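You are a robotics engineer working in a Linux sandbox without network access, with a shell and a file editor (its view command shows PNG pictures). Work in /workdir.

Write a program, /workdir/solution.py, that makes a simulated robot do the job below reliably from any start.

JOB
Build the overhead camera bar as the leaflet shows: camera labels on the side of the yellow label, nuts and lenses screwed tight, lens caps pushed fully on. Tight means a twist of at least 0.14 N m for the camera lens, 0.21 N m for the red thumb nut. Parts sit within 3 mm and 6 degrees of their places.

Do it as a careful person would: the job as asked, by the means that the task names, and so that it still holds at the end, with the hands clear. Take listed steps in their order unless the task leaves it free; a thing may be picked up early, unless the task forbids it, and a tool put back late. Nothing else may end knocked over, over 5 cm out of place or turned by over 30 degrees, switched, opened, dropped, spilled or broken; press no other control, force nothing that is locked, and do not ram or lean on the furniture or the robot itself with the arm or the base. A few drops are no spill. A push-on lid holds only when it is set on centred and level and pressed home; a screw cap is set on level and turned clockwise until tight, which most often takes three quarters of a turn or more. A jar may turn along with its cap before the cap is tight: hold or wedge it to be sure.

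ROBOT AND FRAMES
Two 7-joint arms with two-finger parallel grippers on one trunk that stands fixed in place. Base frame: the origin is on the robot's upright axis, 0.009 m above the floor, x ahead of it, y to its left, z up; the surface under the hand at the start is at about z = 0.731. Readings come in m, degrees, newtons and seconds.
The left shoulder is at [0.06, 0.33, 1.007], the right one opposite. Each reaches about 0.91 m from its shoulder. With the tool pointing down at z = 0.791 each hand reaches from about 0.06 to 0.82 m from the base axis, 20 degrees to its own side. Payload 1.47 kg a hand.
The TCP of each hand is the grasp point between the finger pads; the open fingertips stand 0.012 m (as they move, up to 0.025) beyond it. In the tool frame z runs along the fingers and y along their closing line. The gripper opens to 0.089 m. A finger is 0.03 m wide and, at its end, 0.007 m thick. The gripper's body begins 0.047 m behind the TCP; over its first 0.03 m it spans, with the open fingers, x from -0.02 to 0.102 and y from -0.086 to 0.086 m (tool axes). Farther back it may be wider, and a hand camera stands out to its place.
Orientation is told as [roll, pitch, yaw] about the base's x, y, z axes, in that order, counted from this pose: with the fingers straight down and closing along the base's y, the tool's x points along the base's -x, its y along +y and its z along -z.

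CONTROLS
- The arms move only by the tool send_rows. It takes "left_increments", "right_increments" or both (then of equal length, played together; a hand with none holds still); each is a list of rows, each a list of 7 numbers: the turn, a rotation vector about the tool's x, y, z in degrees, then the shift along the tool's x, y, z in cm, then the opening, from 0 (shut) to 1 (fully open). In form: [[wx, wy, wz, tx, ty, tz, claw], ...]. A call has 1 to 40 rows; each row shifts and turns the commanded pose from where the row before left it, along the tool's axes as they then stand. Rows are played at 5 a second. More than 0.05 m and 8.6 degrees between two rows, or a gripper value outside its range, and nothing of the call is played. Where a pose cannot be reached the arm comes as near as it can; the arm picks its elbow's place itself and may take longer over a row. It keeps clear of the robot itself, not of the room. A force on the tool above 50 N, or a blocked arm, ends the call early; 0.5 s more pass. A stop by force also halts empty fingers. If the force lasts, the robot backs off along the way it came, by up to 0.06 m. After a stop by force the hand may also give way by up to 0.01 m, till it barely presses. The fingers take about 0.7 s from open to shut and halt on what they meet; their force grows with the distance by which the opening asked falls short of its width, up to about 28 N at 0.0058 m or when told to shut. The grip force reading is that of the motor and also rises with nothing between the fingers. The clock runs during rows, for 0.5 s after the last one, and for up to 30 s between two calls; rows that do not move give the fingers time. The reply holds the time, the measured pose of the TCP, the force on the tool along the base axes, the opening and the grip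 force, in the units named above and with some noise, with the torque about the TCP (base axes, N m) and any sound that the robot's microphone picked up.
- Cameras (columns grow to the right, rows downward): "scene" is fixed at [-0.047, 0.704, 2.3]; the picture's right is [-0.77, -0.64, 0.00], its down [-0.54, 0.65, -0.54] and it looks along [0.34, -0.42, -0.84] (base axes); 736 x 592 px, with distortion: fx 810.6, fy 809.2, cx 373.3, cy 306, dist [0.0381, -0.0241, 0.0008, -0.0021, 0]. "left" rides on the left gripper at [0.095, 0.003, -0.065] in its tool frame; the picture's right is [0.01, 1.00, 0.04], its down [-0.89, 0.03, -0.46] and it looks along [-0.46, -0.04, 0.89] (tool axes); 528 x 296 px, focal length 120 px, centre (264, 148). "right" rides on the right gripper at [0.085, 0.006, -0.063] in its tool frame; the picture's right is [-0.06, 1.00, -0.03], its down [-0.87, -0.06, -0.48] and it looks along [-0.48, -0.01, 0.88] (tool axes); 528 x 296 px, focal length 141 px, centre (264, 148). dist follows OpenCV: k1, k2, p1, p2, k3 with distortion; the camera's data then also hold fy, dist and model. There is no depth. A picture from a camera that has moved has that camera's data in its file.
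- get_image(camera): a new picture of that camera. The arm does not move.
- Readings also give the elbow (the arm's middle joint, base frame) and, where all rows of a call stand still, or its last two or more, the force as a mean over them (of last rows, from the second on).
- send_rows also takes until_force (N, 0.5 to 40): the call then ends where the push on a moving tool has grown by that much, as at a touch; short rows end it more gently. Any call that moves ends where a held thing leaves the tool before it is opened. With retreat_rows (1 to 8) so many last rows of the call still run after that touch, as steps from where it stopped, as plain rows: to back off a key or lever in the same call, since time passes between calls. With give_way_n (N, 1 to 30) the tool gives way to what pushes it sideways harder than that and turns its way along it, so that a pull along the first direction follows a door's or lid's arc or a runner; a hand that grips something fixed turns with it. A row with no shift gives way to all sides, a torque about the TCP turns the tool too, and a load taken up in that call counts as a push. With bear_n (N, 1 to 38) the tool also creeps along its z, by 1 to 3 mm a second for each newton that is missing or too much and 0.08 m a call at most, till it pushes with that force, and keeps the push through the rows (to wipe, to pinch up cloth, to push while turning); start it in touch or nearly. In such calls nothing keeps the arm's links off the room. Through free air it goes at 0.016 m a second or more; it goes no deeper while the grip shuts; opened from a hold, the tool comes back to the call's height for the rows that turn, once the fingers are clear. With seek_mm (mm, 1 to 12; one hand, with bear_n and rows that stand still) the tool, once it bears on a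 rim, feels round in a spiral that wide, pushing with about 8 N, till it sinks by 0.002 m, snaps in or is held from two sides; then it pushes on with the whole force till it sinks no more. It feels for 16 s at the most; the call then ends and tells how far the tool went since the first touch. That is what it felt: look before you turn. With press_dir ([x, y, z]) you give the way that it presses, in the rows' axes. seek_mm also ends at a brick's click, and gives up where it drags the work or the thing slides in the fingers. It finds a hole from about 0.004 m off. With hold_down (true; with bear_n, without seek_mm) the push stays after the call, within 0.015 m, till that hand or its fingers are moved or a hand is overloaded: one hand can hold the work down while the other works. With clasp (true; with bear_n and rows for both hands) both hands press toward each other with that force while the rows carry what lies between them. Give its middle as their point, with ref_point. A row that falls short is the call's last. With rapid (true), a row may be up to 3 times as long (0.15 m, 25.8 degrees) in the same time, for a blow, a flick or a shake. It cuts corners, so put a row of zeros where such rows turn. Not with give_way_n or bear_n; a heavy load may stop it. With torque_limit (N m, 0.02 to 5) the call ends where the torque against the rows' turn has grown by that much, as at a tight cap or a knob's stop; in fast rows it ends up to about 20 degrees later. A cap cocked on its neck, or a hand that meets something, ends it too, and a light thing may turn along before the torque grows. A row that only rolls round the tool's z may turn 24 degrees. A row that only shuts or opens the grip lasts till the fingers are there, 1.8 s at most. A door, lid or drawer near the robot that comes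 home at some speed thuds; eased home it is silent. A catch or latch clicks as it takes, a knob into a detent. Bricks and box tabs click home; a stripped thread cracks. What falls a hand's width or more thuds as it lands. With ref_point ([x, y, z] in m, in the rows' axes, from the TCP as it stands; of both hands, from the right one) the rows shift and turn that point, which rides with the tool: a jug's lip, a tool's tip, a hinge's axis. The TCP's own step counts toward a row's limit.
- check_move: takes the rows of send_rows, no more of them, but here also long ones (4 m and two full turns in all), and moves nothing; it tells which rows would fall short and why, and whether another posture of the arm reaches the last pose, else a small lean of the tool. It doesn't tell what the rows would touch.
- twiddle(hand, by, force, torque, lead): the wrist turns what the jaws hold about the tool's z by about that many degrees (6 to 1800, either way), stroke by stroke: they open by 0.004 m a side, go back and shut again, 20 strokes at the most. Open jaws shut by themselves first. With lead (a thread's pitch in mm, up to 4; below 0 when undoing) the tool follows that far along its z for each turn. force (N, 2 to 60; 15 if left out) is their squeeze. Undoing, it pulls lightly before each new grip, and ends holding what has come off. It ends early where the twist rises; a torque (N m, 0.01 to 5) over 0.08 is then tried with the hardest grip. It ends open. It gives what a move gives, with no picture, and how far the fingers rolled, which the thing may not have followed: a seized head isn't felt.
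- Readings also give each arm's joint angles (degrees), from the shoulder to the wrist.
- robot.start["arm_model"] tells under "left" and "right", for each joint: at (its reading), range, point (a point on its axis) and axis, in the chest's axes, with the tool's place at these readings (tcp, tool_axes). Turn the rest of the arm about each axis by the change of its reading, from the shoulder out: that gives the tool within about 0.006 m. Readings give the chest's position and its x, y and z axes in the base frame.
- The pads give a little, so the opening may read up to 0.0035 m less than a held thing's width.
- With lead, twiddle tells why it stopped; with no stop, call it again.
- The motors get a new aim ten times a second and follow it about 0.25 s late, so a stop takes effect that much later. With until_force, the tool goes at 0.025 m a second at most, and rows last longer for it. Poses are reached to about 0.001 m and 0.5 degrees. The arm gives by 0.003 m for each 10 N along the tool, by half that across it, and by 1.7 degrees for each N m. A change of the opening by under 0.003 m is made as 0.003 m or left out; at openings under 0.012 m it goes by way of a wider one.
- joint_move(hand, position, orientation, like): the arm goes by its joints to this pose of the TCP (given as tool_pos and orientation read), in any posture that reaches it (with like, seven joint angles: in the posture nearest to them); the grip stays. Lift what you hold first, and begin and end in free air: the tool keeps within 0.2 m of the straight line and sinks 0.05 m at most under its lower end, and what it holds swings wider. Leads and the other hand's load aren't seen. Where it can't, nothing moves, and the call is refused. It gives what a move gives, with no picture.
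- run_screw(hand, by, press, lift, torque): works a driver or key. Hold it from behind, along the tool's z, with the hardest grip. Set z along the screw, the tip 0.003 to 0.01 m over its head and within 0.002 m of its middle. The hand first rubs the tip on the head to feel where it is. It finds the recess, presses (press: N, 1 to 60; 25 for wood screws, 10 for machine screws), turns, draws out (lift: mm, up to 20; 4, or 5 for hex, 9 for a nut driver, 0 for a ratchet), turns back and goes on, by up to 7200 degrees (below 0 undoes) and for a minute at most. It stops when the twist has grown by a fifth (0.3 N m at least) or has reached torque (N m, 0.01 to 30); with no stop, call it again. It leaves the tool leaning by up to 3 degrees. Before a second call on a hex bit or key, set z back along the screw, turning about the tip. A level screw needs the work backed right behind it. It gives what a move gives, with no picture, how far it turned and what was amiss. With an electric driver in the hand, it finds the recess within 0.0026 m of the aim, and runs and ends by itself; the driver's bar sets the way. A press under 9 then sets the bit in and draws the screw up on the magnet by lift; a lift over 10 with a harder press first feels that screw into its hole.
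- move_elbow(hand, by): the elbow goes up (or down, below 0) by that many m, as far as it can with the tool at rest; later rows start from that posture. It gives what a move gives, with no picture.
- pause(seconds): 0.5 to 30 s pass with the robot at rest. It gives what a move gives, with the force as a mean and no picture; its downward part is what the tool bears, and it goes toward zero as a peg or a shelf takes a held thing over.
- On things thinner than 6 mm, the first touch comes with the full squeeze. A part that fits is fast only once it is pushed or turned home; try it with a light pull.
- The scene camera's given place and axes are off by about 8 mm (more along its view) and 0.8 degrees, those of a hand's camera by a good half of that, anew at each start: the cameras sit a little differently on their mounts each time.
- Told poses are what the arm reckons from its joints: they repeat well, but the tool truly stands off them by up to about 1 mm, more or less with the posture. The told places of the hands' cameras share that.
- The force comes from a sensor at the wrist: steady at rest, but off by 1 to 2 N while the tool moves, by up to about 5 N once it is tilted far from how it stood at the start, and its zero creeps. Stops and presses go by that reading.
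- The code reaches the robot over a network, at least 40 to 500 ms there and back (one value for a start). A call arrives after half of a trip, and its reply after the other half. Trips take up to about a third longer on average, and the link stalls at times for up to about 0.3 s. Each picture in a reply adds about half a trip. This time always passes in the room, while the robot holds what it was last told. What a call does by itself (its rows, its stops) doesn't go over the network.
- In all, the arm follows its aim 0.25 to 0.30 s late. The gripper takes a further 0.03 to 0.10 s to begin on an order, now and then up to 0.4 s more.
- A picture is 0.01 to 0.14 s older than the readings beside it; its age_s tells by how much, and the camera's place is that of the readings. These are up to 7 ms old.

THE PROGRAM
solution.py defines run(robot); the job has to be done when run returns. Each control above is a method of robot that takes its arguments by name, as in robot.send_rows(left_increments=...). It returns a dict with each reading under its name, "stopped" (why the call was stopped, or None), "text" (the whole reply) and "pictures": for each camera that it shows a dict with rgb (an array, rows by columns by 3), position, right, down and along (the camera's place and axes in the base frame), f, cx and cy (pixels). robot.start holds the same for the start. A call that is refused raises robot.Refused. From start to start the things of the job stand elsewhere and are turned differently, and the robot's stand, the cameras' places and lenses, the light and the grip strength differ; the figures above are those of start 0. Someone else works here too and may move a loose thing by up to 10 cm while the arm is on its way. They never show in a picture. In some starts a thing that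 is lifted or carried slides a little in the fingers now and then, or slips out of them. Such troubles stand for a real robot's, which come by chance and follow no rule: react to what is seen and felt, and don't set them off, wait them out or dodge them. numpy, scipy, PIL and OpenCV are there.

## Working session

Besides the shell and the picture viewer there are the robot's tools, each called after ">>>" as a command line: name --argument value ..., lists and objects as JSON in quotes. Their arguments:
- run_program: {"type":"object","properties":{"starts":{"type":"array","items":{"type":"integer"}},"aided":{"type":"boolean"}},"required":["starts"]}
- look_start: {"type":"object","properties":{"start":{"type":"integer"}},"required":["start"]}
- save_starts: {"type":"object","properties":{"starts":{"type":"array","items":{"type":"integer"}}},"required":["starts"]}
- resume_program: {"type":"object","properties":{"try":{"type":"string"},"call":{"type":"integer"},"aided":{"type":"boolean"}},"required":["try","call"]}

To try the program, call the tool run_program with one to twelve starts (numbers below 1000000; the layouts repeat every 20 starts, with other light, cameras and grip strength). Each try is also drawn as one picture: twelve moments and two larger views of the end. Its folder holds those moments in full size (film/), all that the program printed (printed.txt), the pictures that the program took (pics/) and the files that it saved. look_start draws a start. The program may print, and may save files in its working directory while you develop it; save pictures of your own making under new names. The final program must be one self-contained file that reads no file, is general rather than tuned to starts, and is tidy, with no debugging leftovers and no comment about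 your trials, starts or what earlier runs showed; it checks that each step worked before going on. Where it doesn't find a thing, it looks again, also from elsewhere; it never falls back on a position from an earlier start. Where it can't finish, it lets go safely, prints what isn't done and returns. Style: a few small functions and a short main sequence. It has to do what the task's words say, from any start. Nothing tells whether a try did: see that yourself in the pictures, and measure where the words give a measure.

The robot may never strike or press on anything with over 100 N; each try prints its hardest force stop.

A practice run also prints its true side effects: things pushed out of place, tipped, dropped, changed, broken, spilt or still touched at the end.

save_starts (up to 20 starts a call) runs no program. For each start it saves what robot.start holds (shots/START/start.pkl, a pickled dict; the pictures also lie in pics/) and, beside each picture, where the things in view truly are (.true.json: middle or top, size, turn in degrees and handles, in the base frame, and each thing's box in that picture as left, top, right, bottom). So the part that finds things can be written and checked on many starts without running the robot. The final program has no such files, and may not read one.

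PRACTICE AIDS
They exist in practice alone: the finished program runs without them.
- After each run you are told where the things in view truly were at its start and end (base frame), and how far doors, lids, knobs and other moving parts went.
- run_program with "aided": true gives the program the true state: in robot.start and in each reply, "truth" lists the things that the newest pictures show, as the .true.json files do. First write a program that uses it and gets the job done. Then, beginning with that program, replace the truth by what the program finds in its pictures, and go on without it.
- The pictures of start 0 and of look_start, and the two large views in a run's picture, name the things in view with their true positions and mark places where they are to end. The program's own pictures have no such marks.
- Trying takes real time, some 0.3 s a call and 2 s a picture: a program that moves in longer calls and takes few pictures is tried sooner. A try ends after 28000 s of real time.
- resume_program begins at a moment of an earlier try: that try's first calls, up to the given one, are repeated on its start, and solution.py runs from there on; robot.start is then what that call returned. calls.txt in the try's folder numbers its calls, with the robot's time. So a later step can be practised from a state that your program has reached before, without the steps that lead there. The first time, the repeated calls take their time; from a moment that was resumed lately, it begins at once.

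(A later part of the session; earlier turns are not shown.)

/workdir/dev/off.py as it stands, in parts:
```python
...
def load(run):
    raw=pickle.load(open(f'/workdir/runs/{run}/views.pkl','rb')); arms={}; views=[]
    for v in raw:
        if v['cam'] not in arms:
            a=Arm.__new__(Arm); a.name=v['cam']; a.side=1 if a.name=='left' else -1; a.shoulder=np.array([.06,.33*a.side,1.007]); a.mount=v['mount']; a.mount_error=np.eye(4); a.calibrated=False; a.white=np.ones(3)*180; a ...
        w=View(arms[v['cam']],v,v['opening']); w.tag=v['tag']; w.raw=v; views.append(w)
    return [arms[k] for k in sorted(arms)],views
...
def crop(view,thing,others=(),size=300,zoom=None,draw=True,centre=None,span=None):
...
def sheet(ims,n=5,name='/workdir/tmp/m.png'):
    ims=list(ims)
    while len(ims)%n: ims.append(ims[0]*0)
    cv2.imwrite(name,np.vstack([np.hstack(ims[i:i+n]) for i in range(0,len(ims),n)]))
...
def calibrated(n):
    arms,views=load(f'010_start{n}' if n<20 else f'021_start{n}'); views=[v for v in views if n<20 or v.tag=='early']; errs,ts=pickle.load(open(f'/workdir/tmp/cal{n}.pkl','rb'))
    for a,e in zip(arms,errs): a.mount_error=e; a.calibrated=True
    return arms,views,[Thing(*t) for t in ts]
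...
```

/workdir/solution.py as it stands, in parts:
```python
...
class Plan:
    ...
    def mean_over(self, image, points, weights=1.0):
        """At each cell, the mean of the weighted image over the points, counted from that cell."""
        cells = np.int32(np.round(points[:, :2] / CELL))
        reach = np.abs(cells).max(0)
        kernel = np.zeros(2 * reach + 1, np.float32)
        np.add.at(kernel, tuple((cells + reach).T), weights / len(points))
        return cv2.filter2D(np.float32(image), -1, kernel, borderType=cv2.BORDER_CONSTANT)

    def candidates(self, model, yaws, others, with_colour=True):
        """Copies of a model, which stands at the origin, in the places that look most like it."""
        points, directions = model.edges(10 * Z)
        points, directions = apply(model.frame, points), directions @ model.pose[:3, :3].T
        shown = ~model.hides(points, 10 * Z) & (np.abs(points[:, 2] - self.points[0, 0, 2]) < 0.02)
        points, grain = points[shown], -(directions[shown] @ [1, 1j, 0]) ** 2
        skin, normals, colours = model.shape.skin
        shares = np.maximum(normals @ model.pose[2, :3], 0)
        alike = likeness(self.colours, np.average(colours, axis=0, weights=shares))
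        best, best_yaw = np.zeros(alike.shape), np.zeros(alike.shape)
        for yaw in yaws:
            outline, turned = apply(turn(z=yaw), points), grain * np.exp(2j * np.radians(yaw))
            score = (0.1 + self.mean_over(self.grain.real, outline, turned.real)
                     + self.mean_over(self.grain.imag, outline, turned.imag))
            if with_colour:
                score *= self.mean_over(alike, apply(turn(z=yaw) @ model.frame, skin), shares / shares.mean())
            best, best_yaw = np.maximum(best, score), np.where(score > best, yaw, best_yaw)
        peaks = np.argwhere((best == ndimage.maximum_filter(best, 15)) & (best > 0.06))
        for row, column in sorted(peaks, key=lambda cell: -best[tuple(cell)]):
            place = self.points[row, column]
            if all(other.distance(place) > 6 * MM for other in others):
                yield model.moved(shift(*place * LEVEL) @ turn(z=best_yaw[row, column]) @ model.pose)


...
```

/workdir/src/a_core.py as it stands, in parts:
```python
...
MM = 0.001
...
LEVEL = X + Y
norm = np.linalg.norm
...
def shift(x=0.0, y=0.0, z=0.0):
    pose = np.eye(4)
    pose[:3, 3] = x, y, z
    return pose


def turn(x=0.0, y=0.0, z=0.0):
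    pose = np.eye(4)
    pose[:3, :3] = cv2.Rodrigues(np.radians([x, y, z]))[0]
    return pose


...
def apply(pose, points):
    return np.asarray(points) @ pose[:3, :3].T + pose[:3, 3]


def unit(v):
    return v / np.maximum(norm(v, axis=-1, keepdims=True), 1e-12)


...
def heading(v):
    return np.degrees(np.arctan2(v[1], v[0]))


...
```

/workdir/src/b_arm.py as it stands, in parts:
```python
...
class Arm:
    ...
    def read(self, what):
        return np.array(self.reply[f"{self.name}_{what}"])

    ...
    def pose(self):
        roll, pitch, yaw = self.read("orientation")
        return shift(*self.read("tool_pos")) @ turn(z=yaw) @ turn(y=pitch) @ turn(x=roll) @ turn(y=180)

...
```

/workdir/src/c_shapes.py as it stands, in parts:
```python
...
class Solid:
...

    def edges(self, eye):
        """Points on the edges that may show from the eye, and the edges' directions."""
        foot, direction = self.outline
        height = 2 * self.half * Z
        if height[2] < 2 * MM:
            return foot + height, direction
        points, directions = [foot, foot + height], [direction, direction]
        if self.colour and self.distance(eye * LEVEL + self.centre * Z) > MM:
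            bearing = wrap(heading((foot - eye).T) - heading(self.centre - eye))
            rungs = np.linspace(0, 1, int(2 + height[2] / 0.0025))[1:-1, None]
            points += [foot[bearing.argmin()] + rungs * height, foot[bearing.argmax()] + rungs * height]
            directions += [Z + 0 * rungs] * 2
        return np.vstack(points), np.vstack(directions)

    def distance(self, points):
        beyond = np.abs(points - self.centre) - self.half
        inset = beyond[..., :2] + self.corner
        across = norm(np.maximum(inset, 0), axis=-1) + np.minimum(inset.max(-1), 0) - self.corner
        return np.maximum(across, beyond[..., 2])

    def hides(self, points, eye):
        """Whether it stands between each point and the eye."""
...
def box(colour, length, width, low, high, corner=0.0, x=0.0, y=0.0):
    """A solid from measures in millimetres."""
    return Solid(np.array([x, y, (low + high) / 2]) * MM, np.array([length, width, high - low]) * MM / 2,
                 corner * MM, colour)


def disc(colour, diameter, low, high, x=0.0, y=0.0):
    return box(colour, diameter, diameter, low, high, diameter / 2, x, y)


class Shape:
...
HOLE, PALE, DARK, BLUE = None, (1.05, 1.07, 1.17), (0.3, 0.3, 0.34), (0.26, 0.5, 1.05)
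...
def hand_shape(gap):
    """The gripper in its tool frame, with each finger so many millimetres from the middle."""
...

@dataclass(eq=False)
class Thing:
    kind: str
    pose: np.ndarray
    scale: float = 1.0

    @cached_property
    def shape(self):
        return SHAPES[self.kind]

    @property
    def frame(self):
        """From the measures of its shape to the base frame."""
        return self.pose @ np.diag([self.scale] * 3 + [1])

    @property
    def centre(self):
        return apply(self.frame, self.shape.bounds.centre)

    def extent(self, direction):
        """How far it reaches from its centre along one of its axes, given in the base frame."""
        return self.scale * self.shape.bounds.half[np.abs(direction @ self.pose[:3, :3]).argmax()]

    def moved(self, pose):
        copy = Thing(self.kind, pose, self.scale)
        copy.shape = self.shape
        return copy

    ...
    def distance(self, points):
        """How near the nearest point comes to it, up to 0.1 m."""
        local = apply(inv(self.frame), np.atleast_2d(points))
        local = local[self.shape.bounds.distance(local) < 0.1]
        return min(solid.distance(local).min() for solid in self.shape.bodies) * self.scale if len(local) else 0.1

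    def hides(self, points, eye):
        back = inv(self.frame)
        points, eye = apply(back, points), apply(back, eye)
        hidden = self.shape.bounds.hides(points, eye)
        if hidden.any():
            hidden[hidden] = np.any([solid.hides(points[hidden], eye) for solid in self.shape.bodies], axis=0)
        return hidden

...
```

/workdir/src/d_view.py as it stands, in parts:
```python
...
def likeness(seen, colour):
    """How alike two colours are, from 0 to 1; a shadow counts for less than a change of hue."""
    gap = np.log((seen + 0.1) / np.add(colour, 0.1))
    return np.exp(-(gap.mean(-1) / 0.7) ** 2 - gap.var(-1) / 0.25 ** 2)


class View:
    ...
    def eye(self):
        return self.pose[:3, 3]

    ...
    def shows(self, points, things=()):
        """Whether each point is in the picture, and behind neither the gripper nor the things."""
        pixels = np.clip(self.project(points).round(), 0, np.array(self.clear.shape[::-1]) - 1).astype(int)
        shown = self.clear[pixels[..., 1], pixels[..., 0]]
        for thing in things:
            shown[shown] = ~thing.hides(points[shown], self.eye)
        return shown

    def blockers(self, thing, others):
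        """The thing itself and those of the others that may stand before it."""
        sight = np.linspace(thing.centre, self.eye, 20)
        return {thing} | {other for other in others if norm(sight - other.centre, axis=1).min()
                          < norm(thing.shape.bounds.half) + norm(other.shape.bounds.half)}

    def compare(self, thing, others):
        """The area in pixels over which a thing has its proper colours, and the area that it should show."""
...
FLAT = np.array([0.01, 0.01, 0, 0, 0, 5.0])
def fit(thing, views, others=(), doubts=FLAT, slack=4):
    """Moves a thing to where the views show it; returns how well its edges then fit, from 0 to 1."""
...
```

View /workdir/tmp/m.png

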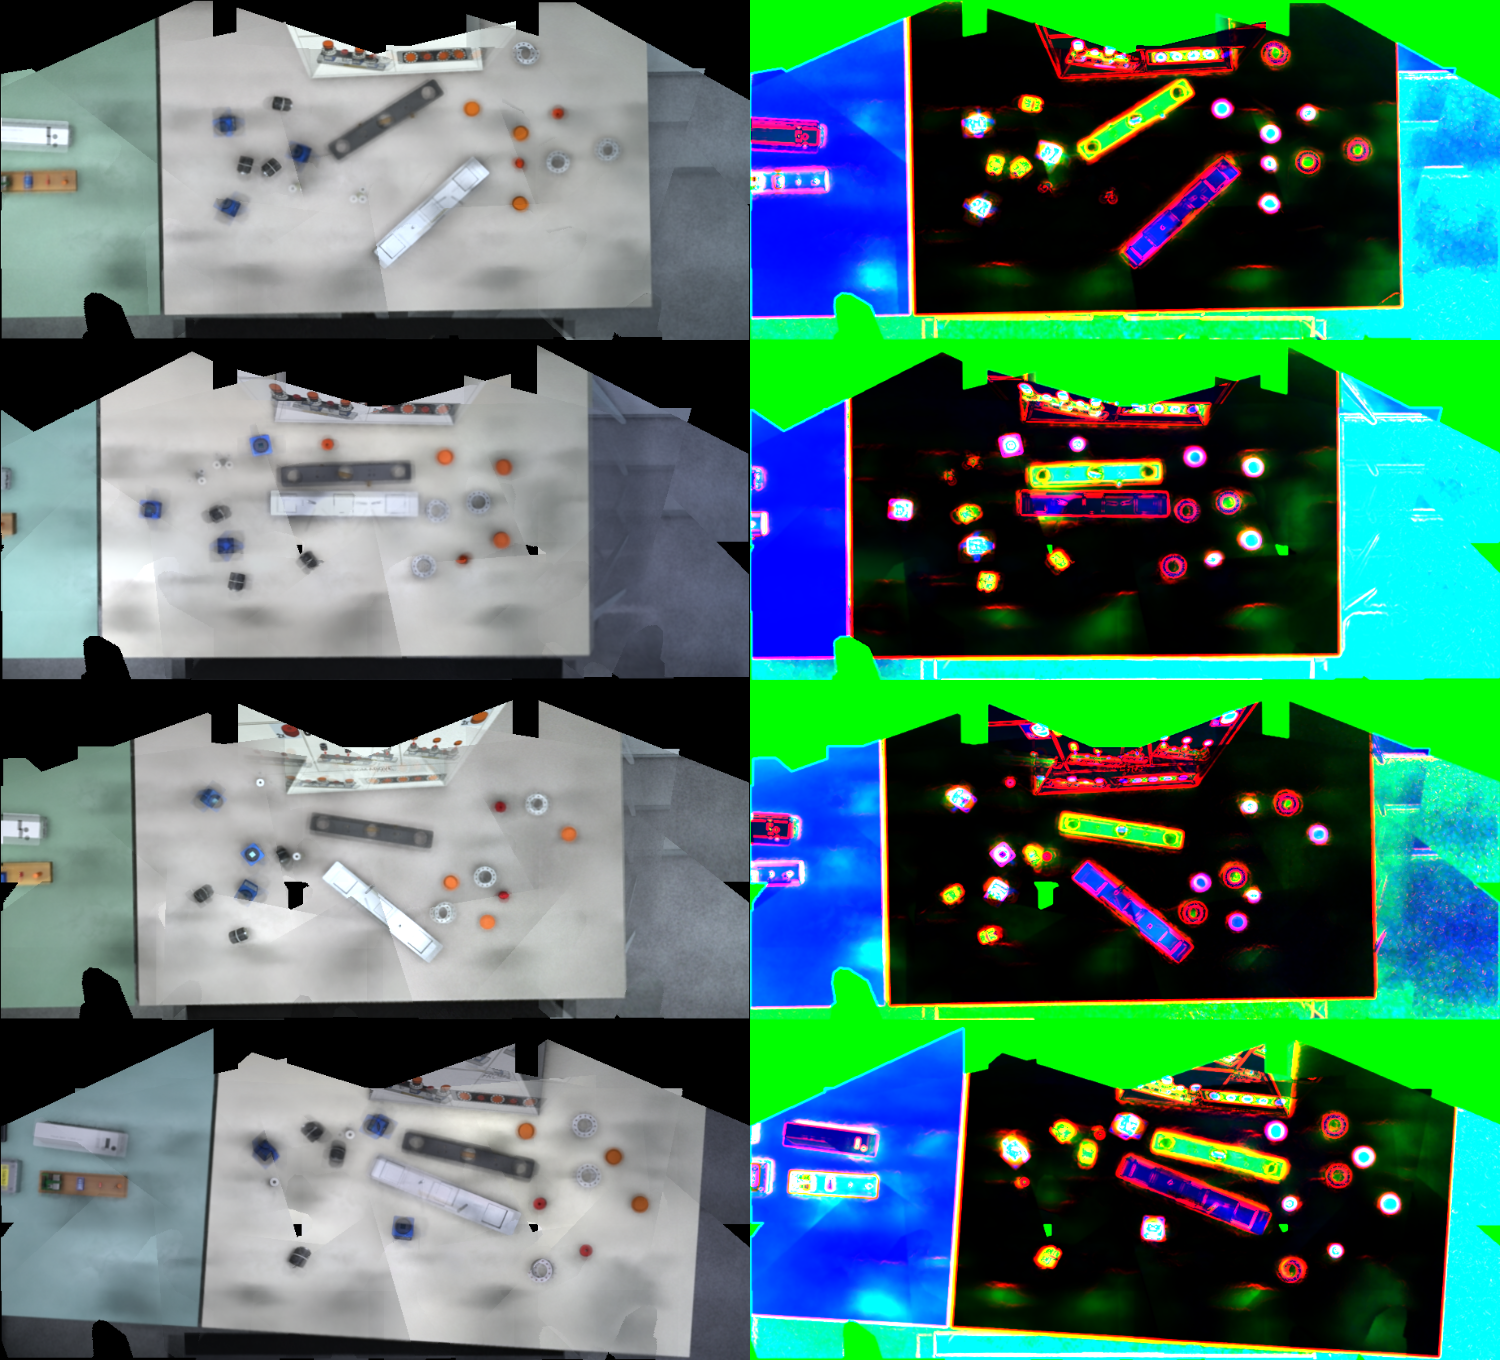

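```bash
cd /workdir && cat > src/e_find.py <<'EOF'
# ---------------------------------------------------------------- finding things

CELL = 0.002
UPRIGHT, LYING, FLIPPED = np.eye(4), turn(y=-90), turn(y=180)
QUARTERS = [turn(z=90 * k) for k in range(4)]
SQUARE = ("bar", "plate", "camera")


def best_views(views, thing, count):
    points = apply(thing.frame, thing.shape.skin[0][::7])
    worth = [view.shows(points) @ norm(points - view.eye, axis=1) ** -2 for view in views]
    return [views[k] for k in np.argsort(worth)[::-1][:count] if worth[k] > 0]


def colour_match(thing, views, others):
    alike, area = np.sum([view.compare(thing, others) for view in views] + [(0, 1)], axis=0)
    return alike / area


def judge(thing, views, others, doubts=FLAT, slack=3):
    """Fits a thing to the views and notes how well its edges and colours then agree with them, from 0 to 1."""
    thing.score = fit(thing, views[:4], others, doubts, slack) * colour_match(thing, views, others)
    return thing.score


def best_way_round(thing, views, others, tumbled=False, slack=3):
    """Of the ways in which a thing can lie with about the same outline, the one that fits the views best."""
    views, floor = best_views(views, thing, 8), thing.centre[2] - thing.extent(Z)
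    turns = {"bar": QUARTERS[::2], "camera": QUARTERS}.get(thing.kind, [UPRIGHT])
    if tumbled and thing.kind == "camera":
        turns = [tip @ spin for spin in turns for tip in [UPRIGHT, FLIPPED] + [side @ LYING for side in turns]]
    elif thing.lying and thing.kind not in SQUARE:
        turns = [turn(*thing.pose[2, :3] * angle) for angle in range(0, 360, 45)]
    elif tumbled and thing.kind not in SQUARE + ("spacer",):
        turns = [UPRIGHT, FLIPPED]
    best = max((thing.turned(rotation, floor) for rotation in turns),
               key=lambda option: judge(option, views, others, slack=slack))
    if thing.kind in ("bar", "camera"):
        best = max((best.turned(spin, floor) for spin in QUARTERS[::1 + (thing.kind == "bar")]),
                   key=lambda option: colour_match(option, views, others))
        judge(best, views, others, slack=slack)
    return best


class Plan:
    """The table from above, put together from views, sharp for what lies at a given height."""

    def __init__(self, views, height, others=()):
        eyes = np.array([view.eye[:2] for view in views])
        (x0, y0), (x1, y1) = eyes.min(0) - 0.26, eyes.max(0) + 0.26
        self.points = np.mgrid[x0:x1:CELL, y0:y1:CELL, 0:1][..., 0].transpose(1, 2, 0) + height * Z
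        screens = [other for other in others if other.kind == "leaflet"]
        total = np.full(self.points.shape[:2], 0.01)
        colours, grain = np.zeros(self.points.shape), np.zeros(total.shape, complex)
        for view, (row, column) in zip(views, np.int32((eyes - (x0, y0)) / CELL)):
            near = np.s_[max(row - 130, 0):row + 130, max(column - 130, 0):column + 130]
            points = self.points[near]
            weight = view.shows(points, screens) * (view.eye[2] - height) ** 6 / norm(points - view.eye, axis=-1) ** 8
            seen = view.colours(points)
            ahead, aside = np.gradient(np.log(seen + 0.2), axis=(0, 1))
            squared = ((ahead + 1j * aside) ** 2).mean(-1)
            grain[near] += weight * squared / (np.abs(squared) + 0.05 ** 2)
            colours[near] += weight[..., None] * seen
            total[near] += weight
        # The grain tells how sharp an edge is and, by twice its angle, which way it runs.
        self.colours, self.grain = colours / total[..., None], ndimage.gaussian_filter(grain / total, 0.7)
        tint = np.log(ndimage.gaussian_filter(self.colours, (1, 1, 0)) + 0.02)
        self.bare = (tint.std(-1) < 0.04) & (np.abs(tint.mean(-1)) < 0.65) & (np.abs(self.grain) < 0.3)

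    def mean_over(self, image, points, weights=1.0):
        """At each cell, the mean of the weighted image over the points, counted from that cell."""
        cells = np.int32(np.round(points[:, :2] / CELL))
        reach = np.abs(cells).max(0)
        kernel = np.zeros(2 * reach + 1, np.float32)
        np.add.at(kernel, tuple((cells + reach).T), weights / len(points))
        return cv2.filter2D(np.float32(image), -1, kernel, borderType=cv2.BORDER_CONSTANT)

    def candidates(self, model, yaws, others):
        """Copies of a model, which stands at the origin, in the places that look most like it."""
        points, directions = model.edges(10 * Z)
        points, directions = apply(model.frame, points), directions @ model.pose[:3, :3].T
        shown = ~model.hides(points, 10 * Z) & (np.abs(points[:, 2] - self.points[0, 0, 2]) < 0.012)
        points, grain = points[shown], -(directions[shown] @ [1, 1j, 0]) ** 2
        skin, shares, colours = model.top_view()
        alike = likeness(self.colours, np.average(colours, axis=0, weights=shares))
        best, best_yaw = np.zeros(alike.shape), np.zeros(alike.shape)
        for yaw in yaws:
            outline, turned = apply(turn(z=yaw), points), grain * np.exp(2j * np.radians(yaw))
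            score = (0.1 + self.mean_over(self.grain.real, outline, turned.real)
                     + self.mean_over(self.grain.imag, outline, turned.imag))
            if model.kind != "leaflet":
                score *= self.mean_over(alike, apply(turn(z=yaw), skin), shares / shares.mean())
            best, best_yaw = np.maximum(best, score), np.where(score > best, yaw, best_yaw)
        on_table = ndimage.uniform_filter(np.float32(self.bare), 70) > 0.25
        peaks = np.argwhere((best == ndimage.maximum_filter(best, 15)) & (best > 0.06) & on_table)
        for row, column in sorted(peaks, key=lambda cell: -best[tuple(cell)]):
            place = self.points[row, column]
            if all(other.distance(place + np.linspace(-0.02, 0.02, 9)[:, None] * Z) > 4 * MM for other in others):
                yield model.moved(shift(*place * LEVEL) @ turn(z=best_yaw[row, column]) @ model.pose)


def find(model, count, views, others, tumbled=False, slack=3):
    """So many things that are most like a model, which rests upright at the origin as they should."""
    rests = [LYING] if model.kind == "lens" else [UPRIGHT]
    if tumbled and model.kind not in SQUARE:
        rests = [UPRIGHT, LYING]
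    guesses, found = [], []
    for rest in (model.turned(rotation, model.pose[2, 3]) for rotation in rests):
        yaws = range(0, 180, 2) if rest.extent(X) > 0.1 else range(0, 180 if rest.lying else 90, 15)
        skin, shares, _ = rest.top_view()
        height = rest.centre[2] if rest.lying else np.average(skin[:, 2], weights=shares)
        guesses += itertools.islice(Plan(views, height, others).candidates(rest, yaws, others), count + 2)
    for thing in sorted((best_way_round(guess, views, others, tumbled, slack) for guess in guesses),
                        key=lambda option: -option.score):
        if all(norm(thing.centre - other.centre) > 0.015 for other in found):
            found.append(thing)
    return found


def find_leaflet(views, table, others):
    model = Thing("leaflet", shift(z=table) @ turn(y=-62))
    guesses = (guess for guess in Plan(views, table).candidates(model, range(-24, 25), [])
               if guess.pose[0, 3] > 0.74 and all(other.distance(guess.pose[:3, 3]) > 0.015 for other in others))
    options = [Thing("leaflet", guess.pose @ shift(y=aside), scale) for guess in itertools.islice(guesses, 4)
               for aside in (-0.02, 0, 0.02) for scale in (0.95, 1, 1.05)]
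    return max(options, key=lambda option: fit(option, best_views(views, option, 6), slack=2))


EOF
python3 - <<'EOF'
import re
p='/workdir/src/c_shapes.py'; s=open(p).read()
s=s.replace('''    scale: float = 1.0

    @cached_property
    def shape''','''    scale: float = 1.0
    score: float = 0.0

    @cached_property
    def shape''')
s=s.replace('''    def extent(self, direction):''','''    @property
    def lying(self):
        return abs(self.pose[2, 2]) < 0.5

    def extent(self, direction):''')
s=s.replace('''    def edges(self, eye):
        """Points and directions, in its own''','''    def top_view(self):
        """The points of it that show from above, the area that each stands for, and their colours."""
        points, normals, colours = self.shape.skin
        points = apply(self.frame, points)
        return points, np.maximum(normals @ self.pose[2, :3], 0) * ~self.hides(points, 10 * Z), colours

    def edges(self, eye):
        """Points and directions, in its own''')
open(p,'w').write(s)
EOF
cat > dev/t7.py <<'EOF'
exec(open('/workdir/dev/off.py').read())
COUNTS={'plate':1,'bar':1,'leaflet':1,'camera':3,'cap':3,'nut':2,'lens':3,'ring light':3,'spacer':2}
def cmp(t,things):
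    ts=[u for u in things if u.kind==t.kind]
    if not ts: return '?'
    u=min(ts,key=lambda u:norm(u.centre-t.centre)); d=norm((u.centre-t.centre)[:2])*1000
    ax=2 if t.kind not in('bar','camera','plate') else 0
    a=np.degrees(np.arccos(np.clip(u.pose[:3,ax]@t.pose[:3,ax],-1,1)))
    if t.kind=='plate': a=min(a,180-a)
    return 'x' if d>15 else 'ok' if d<2 and a<6 else '%.0fmm/%.0f'%(d,a)
if __name__=='__main__' and 'NOMAIN' not in globals():
  for n in map(int,sys.argv[1:]):
    arms,views,things=calibrated(n); bar=[t for t in things if t.kind=='bar'][0]; z0=bar.pose[2,3]; s=bar.scale
    views=[v for v in views if v.tag in('survey','early')]; others=[]; t0=time.time(); out=[]
    for k,c in COUNTS.items():
        if k=='leaflet':
            l=find_leaflet(views,z0,others); others.append(l); out.append('leaflet %s %.1f %.2f'%(l.pose[:2,3],heading(l.pose[:,0]),l.scale)); continue
        m=Thing(k,shift(z=z0+.011*(k=='plate')),s)
        f=find(m,c,views,others); others+=f[:c]
        out.append(k+' '+' '.join('%.2f:%s'%(t.score,cmp(t,things)) for t in f))
    print(n,'%.0fs'%(time.time()-t0),' | '.join(out))
EOF
(OMP_NUM_THREADS=1 python3 dev/t7.py 40 22 23 28 > tmp/a.txt &  OMP_NUM_THREADS=1 python3 dev/t7.py 39 26 25 27 > tmp/b.txt; wait); cat tmp/a.txt tmp/b.txt
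```

```text
40 19s plate 0.64:ok 0.39:x 0.36:x | bar 0.50:ok 0.34:x 0.29:x | leaflet [ 0.8369 -0.0583] 2.8 1.05 | camera 0.37:ok 0.37:ok 0.36:ok | cap 0.52:ok 0.50:ok 0.44:ok 0.05:x 0.05:x | nut 0.33:? 0.31:? | lens 0.56:ok 0.53:ok 0.51:ok 0.12:x 0.07:x | ring light 0.70:ok 0.50:ok 0.37:ok 0.09:x 0.09:x | spacer 0.43:ok 0.36:ok 0.06:x 0.05:x
22 19s plate 0.58:ok 0.31:x 0.28:x | bar 0.49:ok 0.27:x 0.27:x | leaflet [0.8198 0.0173] -1.1 1.05 | camera 0.42:ok 0.40:ok 0.37:ok 0.06:x | cap 0.59:ok 0.54:ok 0.51:ok 0.06:x 0.04:x | nut 0.26:? 0.21:? | lens 0.56:ok 0.51:ok 0.48:ok 0.18:x 0.13:x | ring light 0.54:ok 0.43:ok 0.30:ok 0.08:x 0.06:x | spacer 0.57:ok 0.54:ok 0.11:x 0.06:x
23 18s plate 0.57:ok 0.36:x 0.35:x | bar 0.52:ok 0.32:x 0.28:x | leaflet [0.7505 0.0261] 3.0 0.95 | camera 0.43:ok 0.41:ok 0.38:ok 0.08:x 0.06:x | cap 0.64:ok 0.62:ok 0.60:ok 0.04:x 0.03:x | nut 0.43:? 0.43:? | lens 0.48:ok 0.15:x 0.12:x 0.11:x 0.09:x | ring light 0.64:ok 0.63:ok 0.41:ok 0.13:x 0.08:x | spacer 0.46:ok 0.34:ok 0.13:x 0.12:x
28 18s plate 0.56:ok 0.34:x 0.33:x | bar 0.48:ok 0.31:x 0.29:x | leaflet [ 0.8525 -0.1924] -5.7 1.00 | camera 0.38:ok 0.36:ok 0.31:ok 0.04:x | cap 0.64:ok 0.55:ok 0.55:ok 0.03:x 0.02:x | nut 0.32:? 0.31:? | lens 0.48:ok 0.19:x 0.09:x 0.08:x 0.07:x | ring light 0.75:ok 0.75:ok 0.67:ok 0.09:x 0.06:x | spacer 0.56:ok 0.51:ok 0.10:x 0.05:x
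39 19s plate 0.59:ok 0.36:x 0.34:x | bar 0.54:ok 0.36:x 0.32:x | leaflet [ 0.8755 -0.0176] 6.7 1.05 | camera 0.42:ok 0.36:ok 0.35:ok | cap 0.66:ok 0.64:ok 0.61:ok 0.03:x 0.03:x | nut 0.35:? 0.32:? | lens 0.57:ok 0.51:ok 0.16:x 0.15:x 0.10:x | ring light 0.74:ok 0.68:ok 0.60:ok 0.14:x 0.08:x | spacer 0.63:ok 0.12:x 0.09:x 0.07:x
26 19s plate 0.66:ok 0.23:x 0.18:x | bar 0.51:ok 0.29:x 0.26:x | leaflet [ 0.8198 -0.0712] -1.5 1.00 | camera 0.49:ok 0.46:ok 0.44:ok 0.08:x 0.06:x | cap 0.68:ok 0.62:ok 0.61:ok 0.06:x 0.05:x | nut 0.35:? 0.35:? | lens 0.17:x 0.15:x 0.14:x 0.14:x 0.12:x | ring light 0.71:ok 0.42:ok 0.42:ok 0.10:x 0.09:x | spacer 0.57:ok 0.47:ok 0.10:x 0.07:x
25 18s plate 0.65:ok 0.39:x 0.34:x | bar 0.50:0mm/180 0.33:x 0.31:x | leaflet [ 0.8203 -0.049 ] -0.2 1.00 | camera 0.48:ok 0.46:ok 0.42:ok 0.06:x 0.05:x | cap 0.47:ok 0.46:ok 0.44:ok 0.04:x 0.04:x | nut 0.28:? 0.21:? | lens 0.60:ok 0.15:x 0.13:x 0.12:x 0.10:x | ring light 0.69:ok 0.37:ok 0.33:ok 0.10:x 0.06:x | spacer 0.72:ok 0.63:ok 0.11:x 0.08:x
27 18s plate 0.61:ok 0.38:x 0.35:x | bar 0.57:ok 0.34:x 0.32:x | leaflet [ 0.8299 -0.303 ] -12.4 0.95 | camera 0.41:ok 0.38:ok 0.38:ok | cap 0.57:ok 0.51:ok 0.51:ok 0.05:x 0.04:x | nut 0.43:? 0.40:? | lens 0.58:ok 0.57:ok 0.15:x 0.13:x 0.07:x | ring light 0.76:ok 0.75:ok 0.69:ok 0.08:x 0.07:x | spacer 0.53:ok 0.43:ok 0.04:x 0.03:x
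```

```bash
cd /workdir && cat > dev/t12.py <<'EOF'
exec(open('/workdir/dev/off.py').read())
arms,views,things=calibrated(26); bar=[t for t in things if t.kind=='bar'][0]; z0=bar.pose[2,3]; s=bar.scale
others=[t for t in things if t.kind in('bar','plate','camera','cap')]; others.append(find_leaflet(views,z0,others))
rest=Thing('lens',shift(z=z0),s).turned(LYING,z0)
print([t.centre for t in things if t.kind=='lens'], rest.centre)
for g in itertools.islice(Plan(views,rest.centre[2],others).candidates(rest,range(0,180,15),others),16): print(g.centre,round(heading(g.pose[:,2])))
EOF
python3 dev/t12.py
```

```text
[array([0.4672, 0.2853, 0.7498]), array([0.6705, 0.0886, 0.7498]), array([0.706 , 0.2912, 0.7498])] [0.     0.     0.7503]
[ 0.2404 -0.3979  0.7503] 180
[ 0.2424 -0.3299  0.7503] 180
[ 0.2424 -0.3499  0.7503] 180
[ 0.2424 -0.2319  0.7503] 180
[ 0.2464 -0.0139  0.7503] 180
[ 0.2464 -0.0979  0.7503] 180
[0.2504 0.0981 0.7503] 180
[ 0.2384 -0.4919  0.7503] 180
[ 0.2384 -0.5119  0.7503] 180
[ 0.2444 -0.1439  0.7503] 180
[0.2564 0.3601 0.7503] 180
[0.2584 0.4861 0.7503] 180
[ 0.2364 -0.5319  0.7503] 180
[0.4684 0.2861 0.7503] -150
[ 0.2364 -0.5779  0.7503] 180
[0.2564 0.3901 0.7503] 180
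```

```bash
cd /workdir && python3 - <<'EOF'
p='/workdir/src/e_find.py'; s=open(p).read()
s=s.replace('''        on_table = ndimage.uniform_filter(np.float32(self.bare), 70) > 0.25
        peaks = np.argwhere((best == ndimage.maximum_filter(best, 15)) & (best > 0.06) & on_table)
''','''        peaks = np.argwhere((best == ndimage.maximum_filter(best, 15)) & (best > 0.04) & self.table())
''')
s=s.replace('''    def mean_over(self''','''    def table(self):
        """The cells that the large patches of bare table enclose."""
        patches = ndimage.label(ndimage.minimum_filter(self.bare, 7))[0]
        cells = np.argwhere((np.bincount(patches.ravel())[patches] * CELL ** 2 > 0.03) & (patches > 0))
        inside = np.zeros(patches.shape, np.uint8)
        return cv2.fillConvexPoly(inside, cv2.convexHull(np.int32(cells[:, ::-1])), 1) > 0 if len(cells) else True

    def mean_over(self''')
open(p,'w').write(s)
EOF
cat > dev/par.sh <<'EOF'
#!/bin/bash
# par.sh script args...: runs the script on two halves of the args
s=$1; shift; a=("$@"); h=$(( (${#a[@]}+1)/2 )); export OMP_NUM_THREADS=1 OPENBLAS_NUM_THREADS=1
python3 $s "${a[@]:0:$h}" > /workdir/tmp/a.txt 2>&1 & python3 $s "${a[@]:$h}" > /workdir/tmp/b.txt 2>&1; wait; cat /workdir/tmp/a.txt /workdir/tmp/b.txt
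EOF
chmod +x dev/par.sh; dev/par.sh dev/t7.py 40 22 23 28 39 26 25 27 | sed 's/|/\n/g' | grep -E "lens|spacer" | paste - -
cat > dev/t12.py <<'EOF'
exec(open('/workdir/dev/off.py').read())
ims=[]
for n in (25,22,28):
  arms,views,things=calibrated(n); bar=[t for t in things if t.kind=='bar'][0]
  lab=apply(bar.frame,[0,-.028,.011])
  vs=sorted([v for v in views if v.shows(lab[None]).all()],key=lambda v:(v.eye-lab)@bar.pose[:3,1]/norm(v.eye-lab)**3)
  for v in vs[:2]: ims+=[crop(v,bar,things,370,draw=d,centre=lab,span=50) for d in (0,1)]
sheet(ims,4)
EOF
python3 dev/t12.py
```

```text
 lens 0.56:ok 0.53:ok 0.51:ok 0.15:x 0.13:x 	 spacer 0.43:ok 0.36:ok 0.07:x 0.05:x
 lens 0.56:ok 0.51:ok 0.48:ok 0.14:x 0.11:x 	 spacer 0.57:ok 0.54:ok 0.15:x 0.08:x
 lens 0.54:ok 0.52:ok 0.48:ok 0.08:x 0.06:x 	 spacer 0.46:ok 0.34:ok 0.12:x 0.09:x
 lens 0.48:ok 0.48:ok 0.48:ok 0.14:x 0.13:x 	 spacer 0.56:ok 0.51:ok 0.14:x 0.07:x
 lens 0.57:2mm/179 0.57:ok 0.51:ok 0.17:x 0.16:x 	 spacer 0.63:ok 0.40:11mm/0 0.09:x 0.03:x
 lens 0.61:ok 0.57:ok 0.55:2mm/180 0.12:x 0.10:x 	 spacer 0.57:ok 0.47:ok 0.04:x
 lens 0.60:ok 0.60:ok 0.59:ok 0.14:x 0.14:x 	 spacer 0.72:ok 0.63:ok 0.24:x 0.14:x
 lens 0.61:ok 0.58:ok 0.57:ok 0.16:x 0.16:x 	 spacer 0.53:ok 0.43:ok 0.04:x 0.03:x
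```

View /workdir/tmp/m.png

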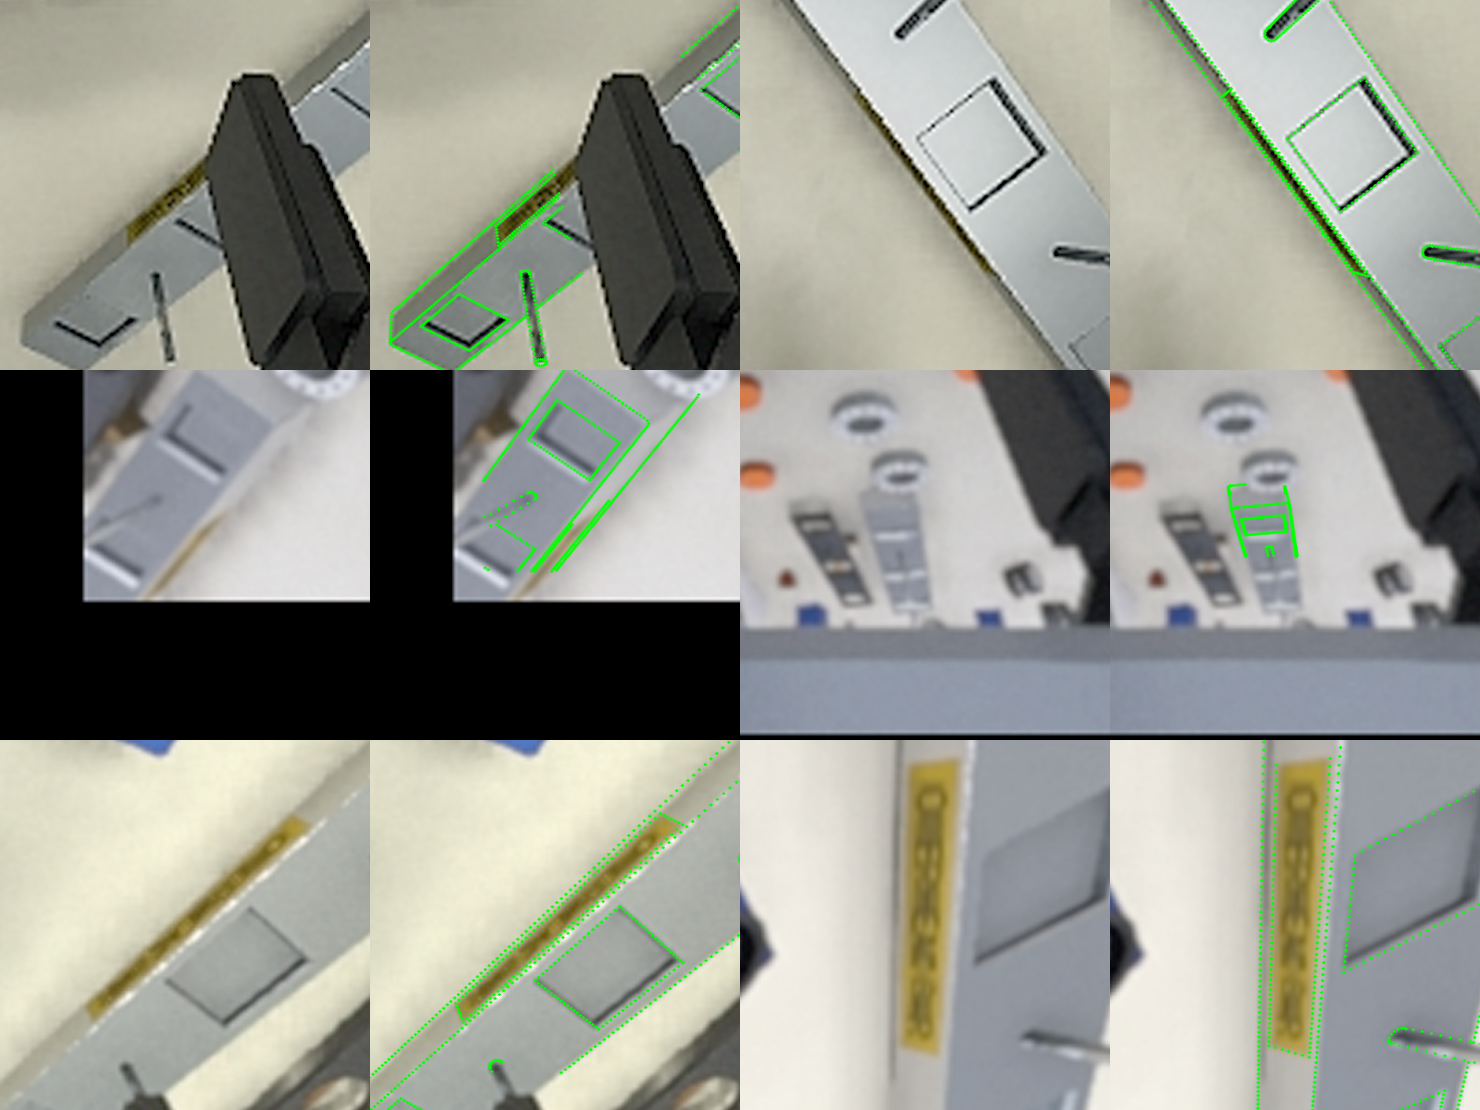

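```bash
cd /workdir && python3 - <<'EOF'
p='/workdir/src/e_find.py'; s=open(p).read()
s=s.replace('''def colour_match(thing, views, others):
    alike, area = np.sum([view.compare(thing, others) for view in views] + [(0, 1)], axis=0)
    return alike / area


def judge(thing, views, others, doubts=FLAT, slack=3):
    """Fits a thing to the views and notes how well its edges and colours then agree with them, from 0 to 1."""
    thing.score = fit(thing, views[:4], others, doubts, slack) * colour_match(thing, views, others)
    return thing.score
''','''def judge(thing, views, others, doubts=FLAT, slack=3):
    """Fits a thing to the views and notes how well its edges and colours then agree with them, from 0 to 1."""
    edges = fit(thing, views[:4], others, doubts, slack)
    alike, area = np.sum([view.compare(thing, others) for view in views] + [(0, 1)], axis=0)
    thing.score = edges * alike / area
    return thing.score


def label_tint(thing, views, others):
    """How much warmer than its body a thing is where its label should be; middling if that side is unseen."""
    body, label = thing.shape.solids[:2]
    points = apply(thing.frame, label.centre + label.half * (np.mgrid[-4:5, 0:1, -4:5].reshape(3, -1).T / 6 - Y))
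    tints, weights = [0.35], [100.0]
    for view in views:
        red, _, blue = np.log((view.colours(points) + 0.02) / body.colour).T
        facing = np.maximum(unit(points - view.eye) @ thing.pose[:3, 1] - 0.15, 0)
        tints.extend(red - blue)
        weights.extend(facing * view.shows(points, view.blockers(thing, others)) / norm(points - view.eye, axis=1) ** 2)
    return np.average(tints, weights=weights)
''')
s=s.replace('''    views, floor = best_views(views, thing, 8), thing''','''    views, floor = best_views(views, thing, 12), thing''')
s=s.replace("key=lambda option: colour_match(option, views, others))","key=lambda option: label_tint(option, views, others))")
s=s.replace("for view in views] + [(0, 1)], axis=0)","for view in views[:6]] + [(0, 1)], axis=0)")
s=s.replace("guess.pose[0, 3] > 0.74","guess.pose[0, 3] > 0.68")
open(p,'w').write(s)

p='/workdir/src/c_shapes.py'; s=open(p).read()
s=s.replace('''@dataclass(eq=False)
class Thing:''','''@cache
def hand_points(gap):
    """Points all over the gripper, its plug and camera, and the wrist."""
    rest = Shape(box(DARK, 26, 38, -122, -77, x=-45), box(DARK, 40, 34, -110, -58, x=90), disc(PALE, 110, -240, -150))
    return np.vstack([hand_shape(gap).skin[0][::2], rest.skin[0][::2]])


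@dataclass(eq=False)
class Thing:''')
s=s.replace('''    @property
    def lying(self):''','''    @property
    def foot(self):
        return self.centre[2] - self.extent(Z)

    @property
    def upright(self):
        return self.pose[2, 2] > 0.5

    @property
    def lying(self):''')
open(p,'w').write(s)
EOF
sed -i 's/best_views(views, thing, 12), thing.centre\[2\] - thing.extent(Z)/best_views(views, thing, 12), thing.foot/' src/e_find.py
cat > dev/t12.py <<'EOF'
exec(open('/workdir/dev/off.py').read())
for n in (40,22,23,28,39,26,25,27):
  arms,views,things=calibrated(n)
  print(n,' | '.join(t.kind+' '+' '.join('%.2f'%label_tint(t.turned(q,t.foot),views,things) for q in QUARTERS[::1+(t.kind=='bar')]) for t in things if t.kind in('bar','camera')))
EOF
python3 dev/t12.py; python3 - <<'EOF'
import pickle
s=pickle.load(open('/workdir/shots/0/start.pkl','rb')); print(s['arm_model']['left']['range'], s.keys())
import json,glob,numpy as np
M=[]
for f in glob.glob('/workdir/shots/*/start.pkl'):
    s=pickle.load(open(f,'rb'))
    for h in('left','right'):
        M.append(np.r_[(np.array(s['pictures'][h]['position'])-s[h+'_tool_pos'])*[-1,1,-1],s['pictures'][h]['f']])
M=np.array(M); print(M.min(0),M.max(0))
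EOF
```

```text
40 bar 0.82 0.15 | camera 1.30 0.49 0.73 0.28 | camera 1.28 0.64 0.66 0.42 | camera 0.92 0.31 0.68 0.19
22 bar 0.36 0.12 | camera 0.35 0.27 0.63 0.21 | camera 1.26 0.60 0.65 0.32 | camera 0.85 0.39 0.68 0.50
23 bar 0.67 0.18 | camera 1.32 0.37 0.53 0.54 | camera 1.26 0.55 0.67 0.39 | camera 1.30 0.66 0.66 0.59
28 bar 0.94 0.16 | camera 1.26 0.47 0.66 0.64 | camera 1.03 0.32 0.72 0.36 | camera 1.22 0.34 0.63 0.45
39 bar 0.49 0.12 | camera 1.26 0.21 0.35 0.22 | camera 1.13 0.19 0.63 0.38 | camera 1.13 0.42 0.75 0.44
26 bar 0.33 0.10 | camera 1.22 0.16 0.50 0.40 | camera 1.13 -0.01 0.60 0.05 | camera 0.56 0.07 0.45 -0.01
25 bar 0.71 0.29 | camera 1.19 0.22 0.89 0.35 | camera 1.11 0.08 0.59 0.22 | camera 1.01 0.17 0.54 0.59
27 bar 0.36 0.15 | camera 1.23 0.50 0.63 0.35 | camera 0.82 0.49 0.80 0.37 | camera 1.14 0.37 0.35 0.43
[[-175.0, 175.0], [-116.0, 118.0], [-175.0, 175.0], [-3.0, 181.0], [-175.0, 175.0], [-95.0, 178.0], [-175.0, 175.0]] dict_keys(['stopped', 'text', 'clock', 'left_tool_pos', 'left_orientation', 'left_force', 'left_ft_torque', 'left_opening', 'left_grip_force', 'left_joint angles', 'left_elbow', 'right_tool_pos', 'right_orientation', 'right_force', 'right_ft_torque', 'right_opening', 'right_grip_force', 'right_joint angles', 'right_elbow', 'chest position', 'chest axes', 'pictures', 'arm_model'])
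[ 8.360e-02 -5.800e-03 -6.590e-02  1.194e+02] [ 9.530e-02  6.400e-03 -5.880e-02  1.489e+02]
```

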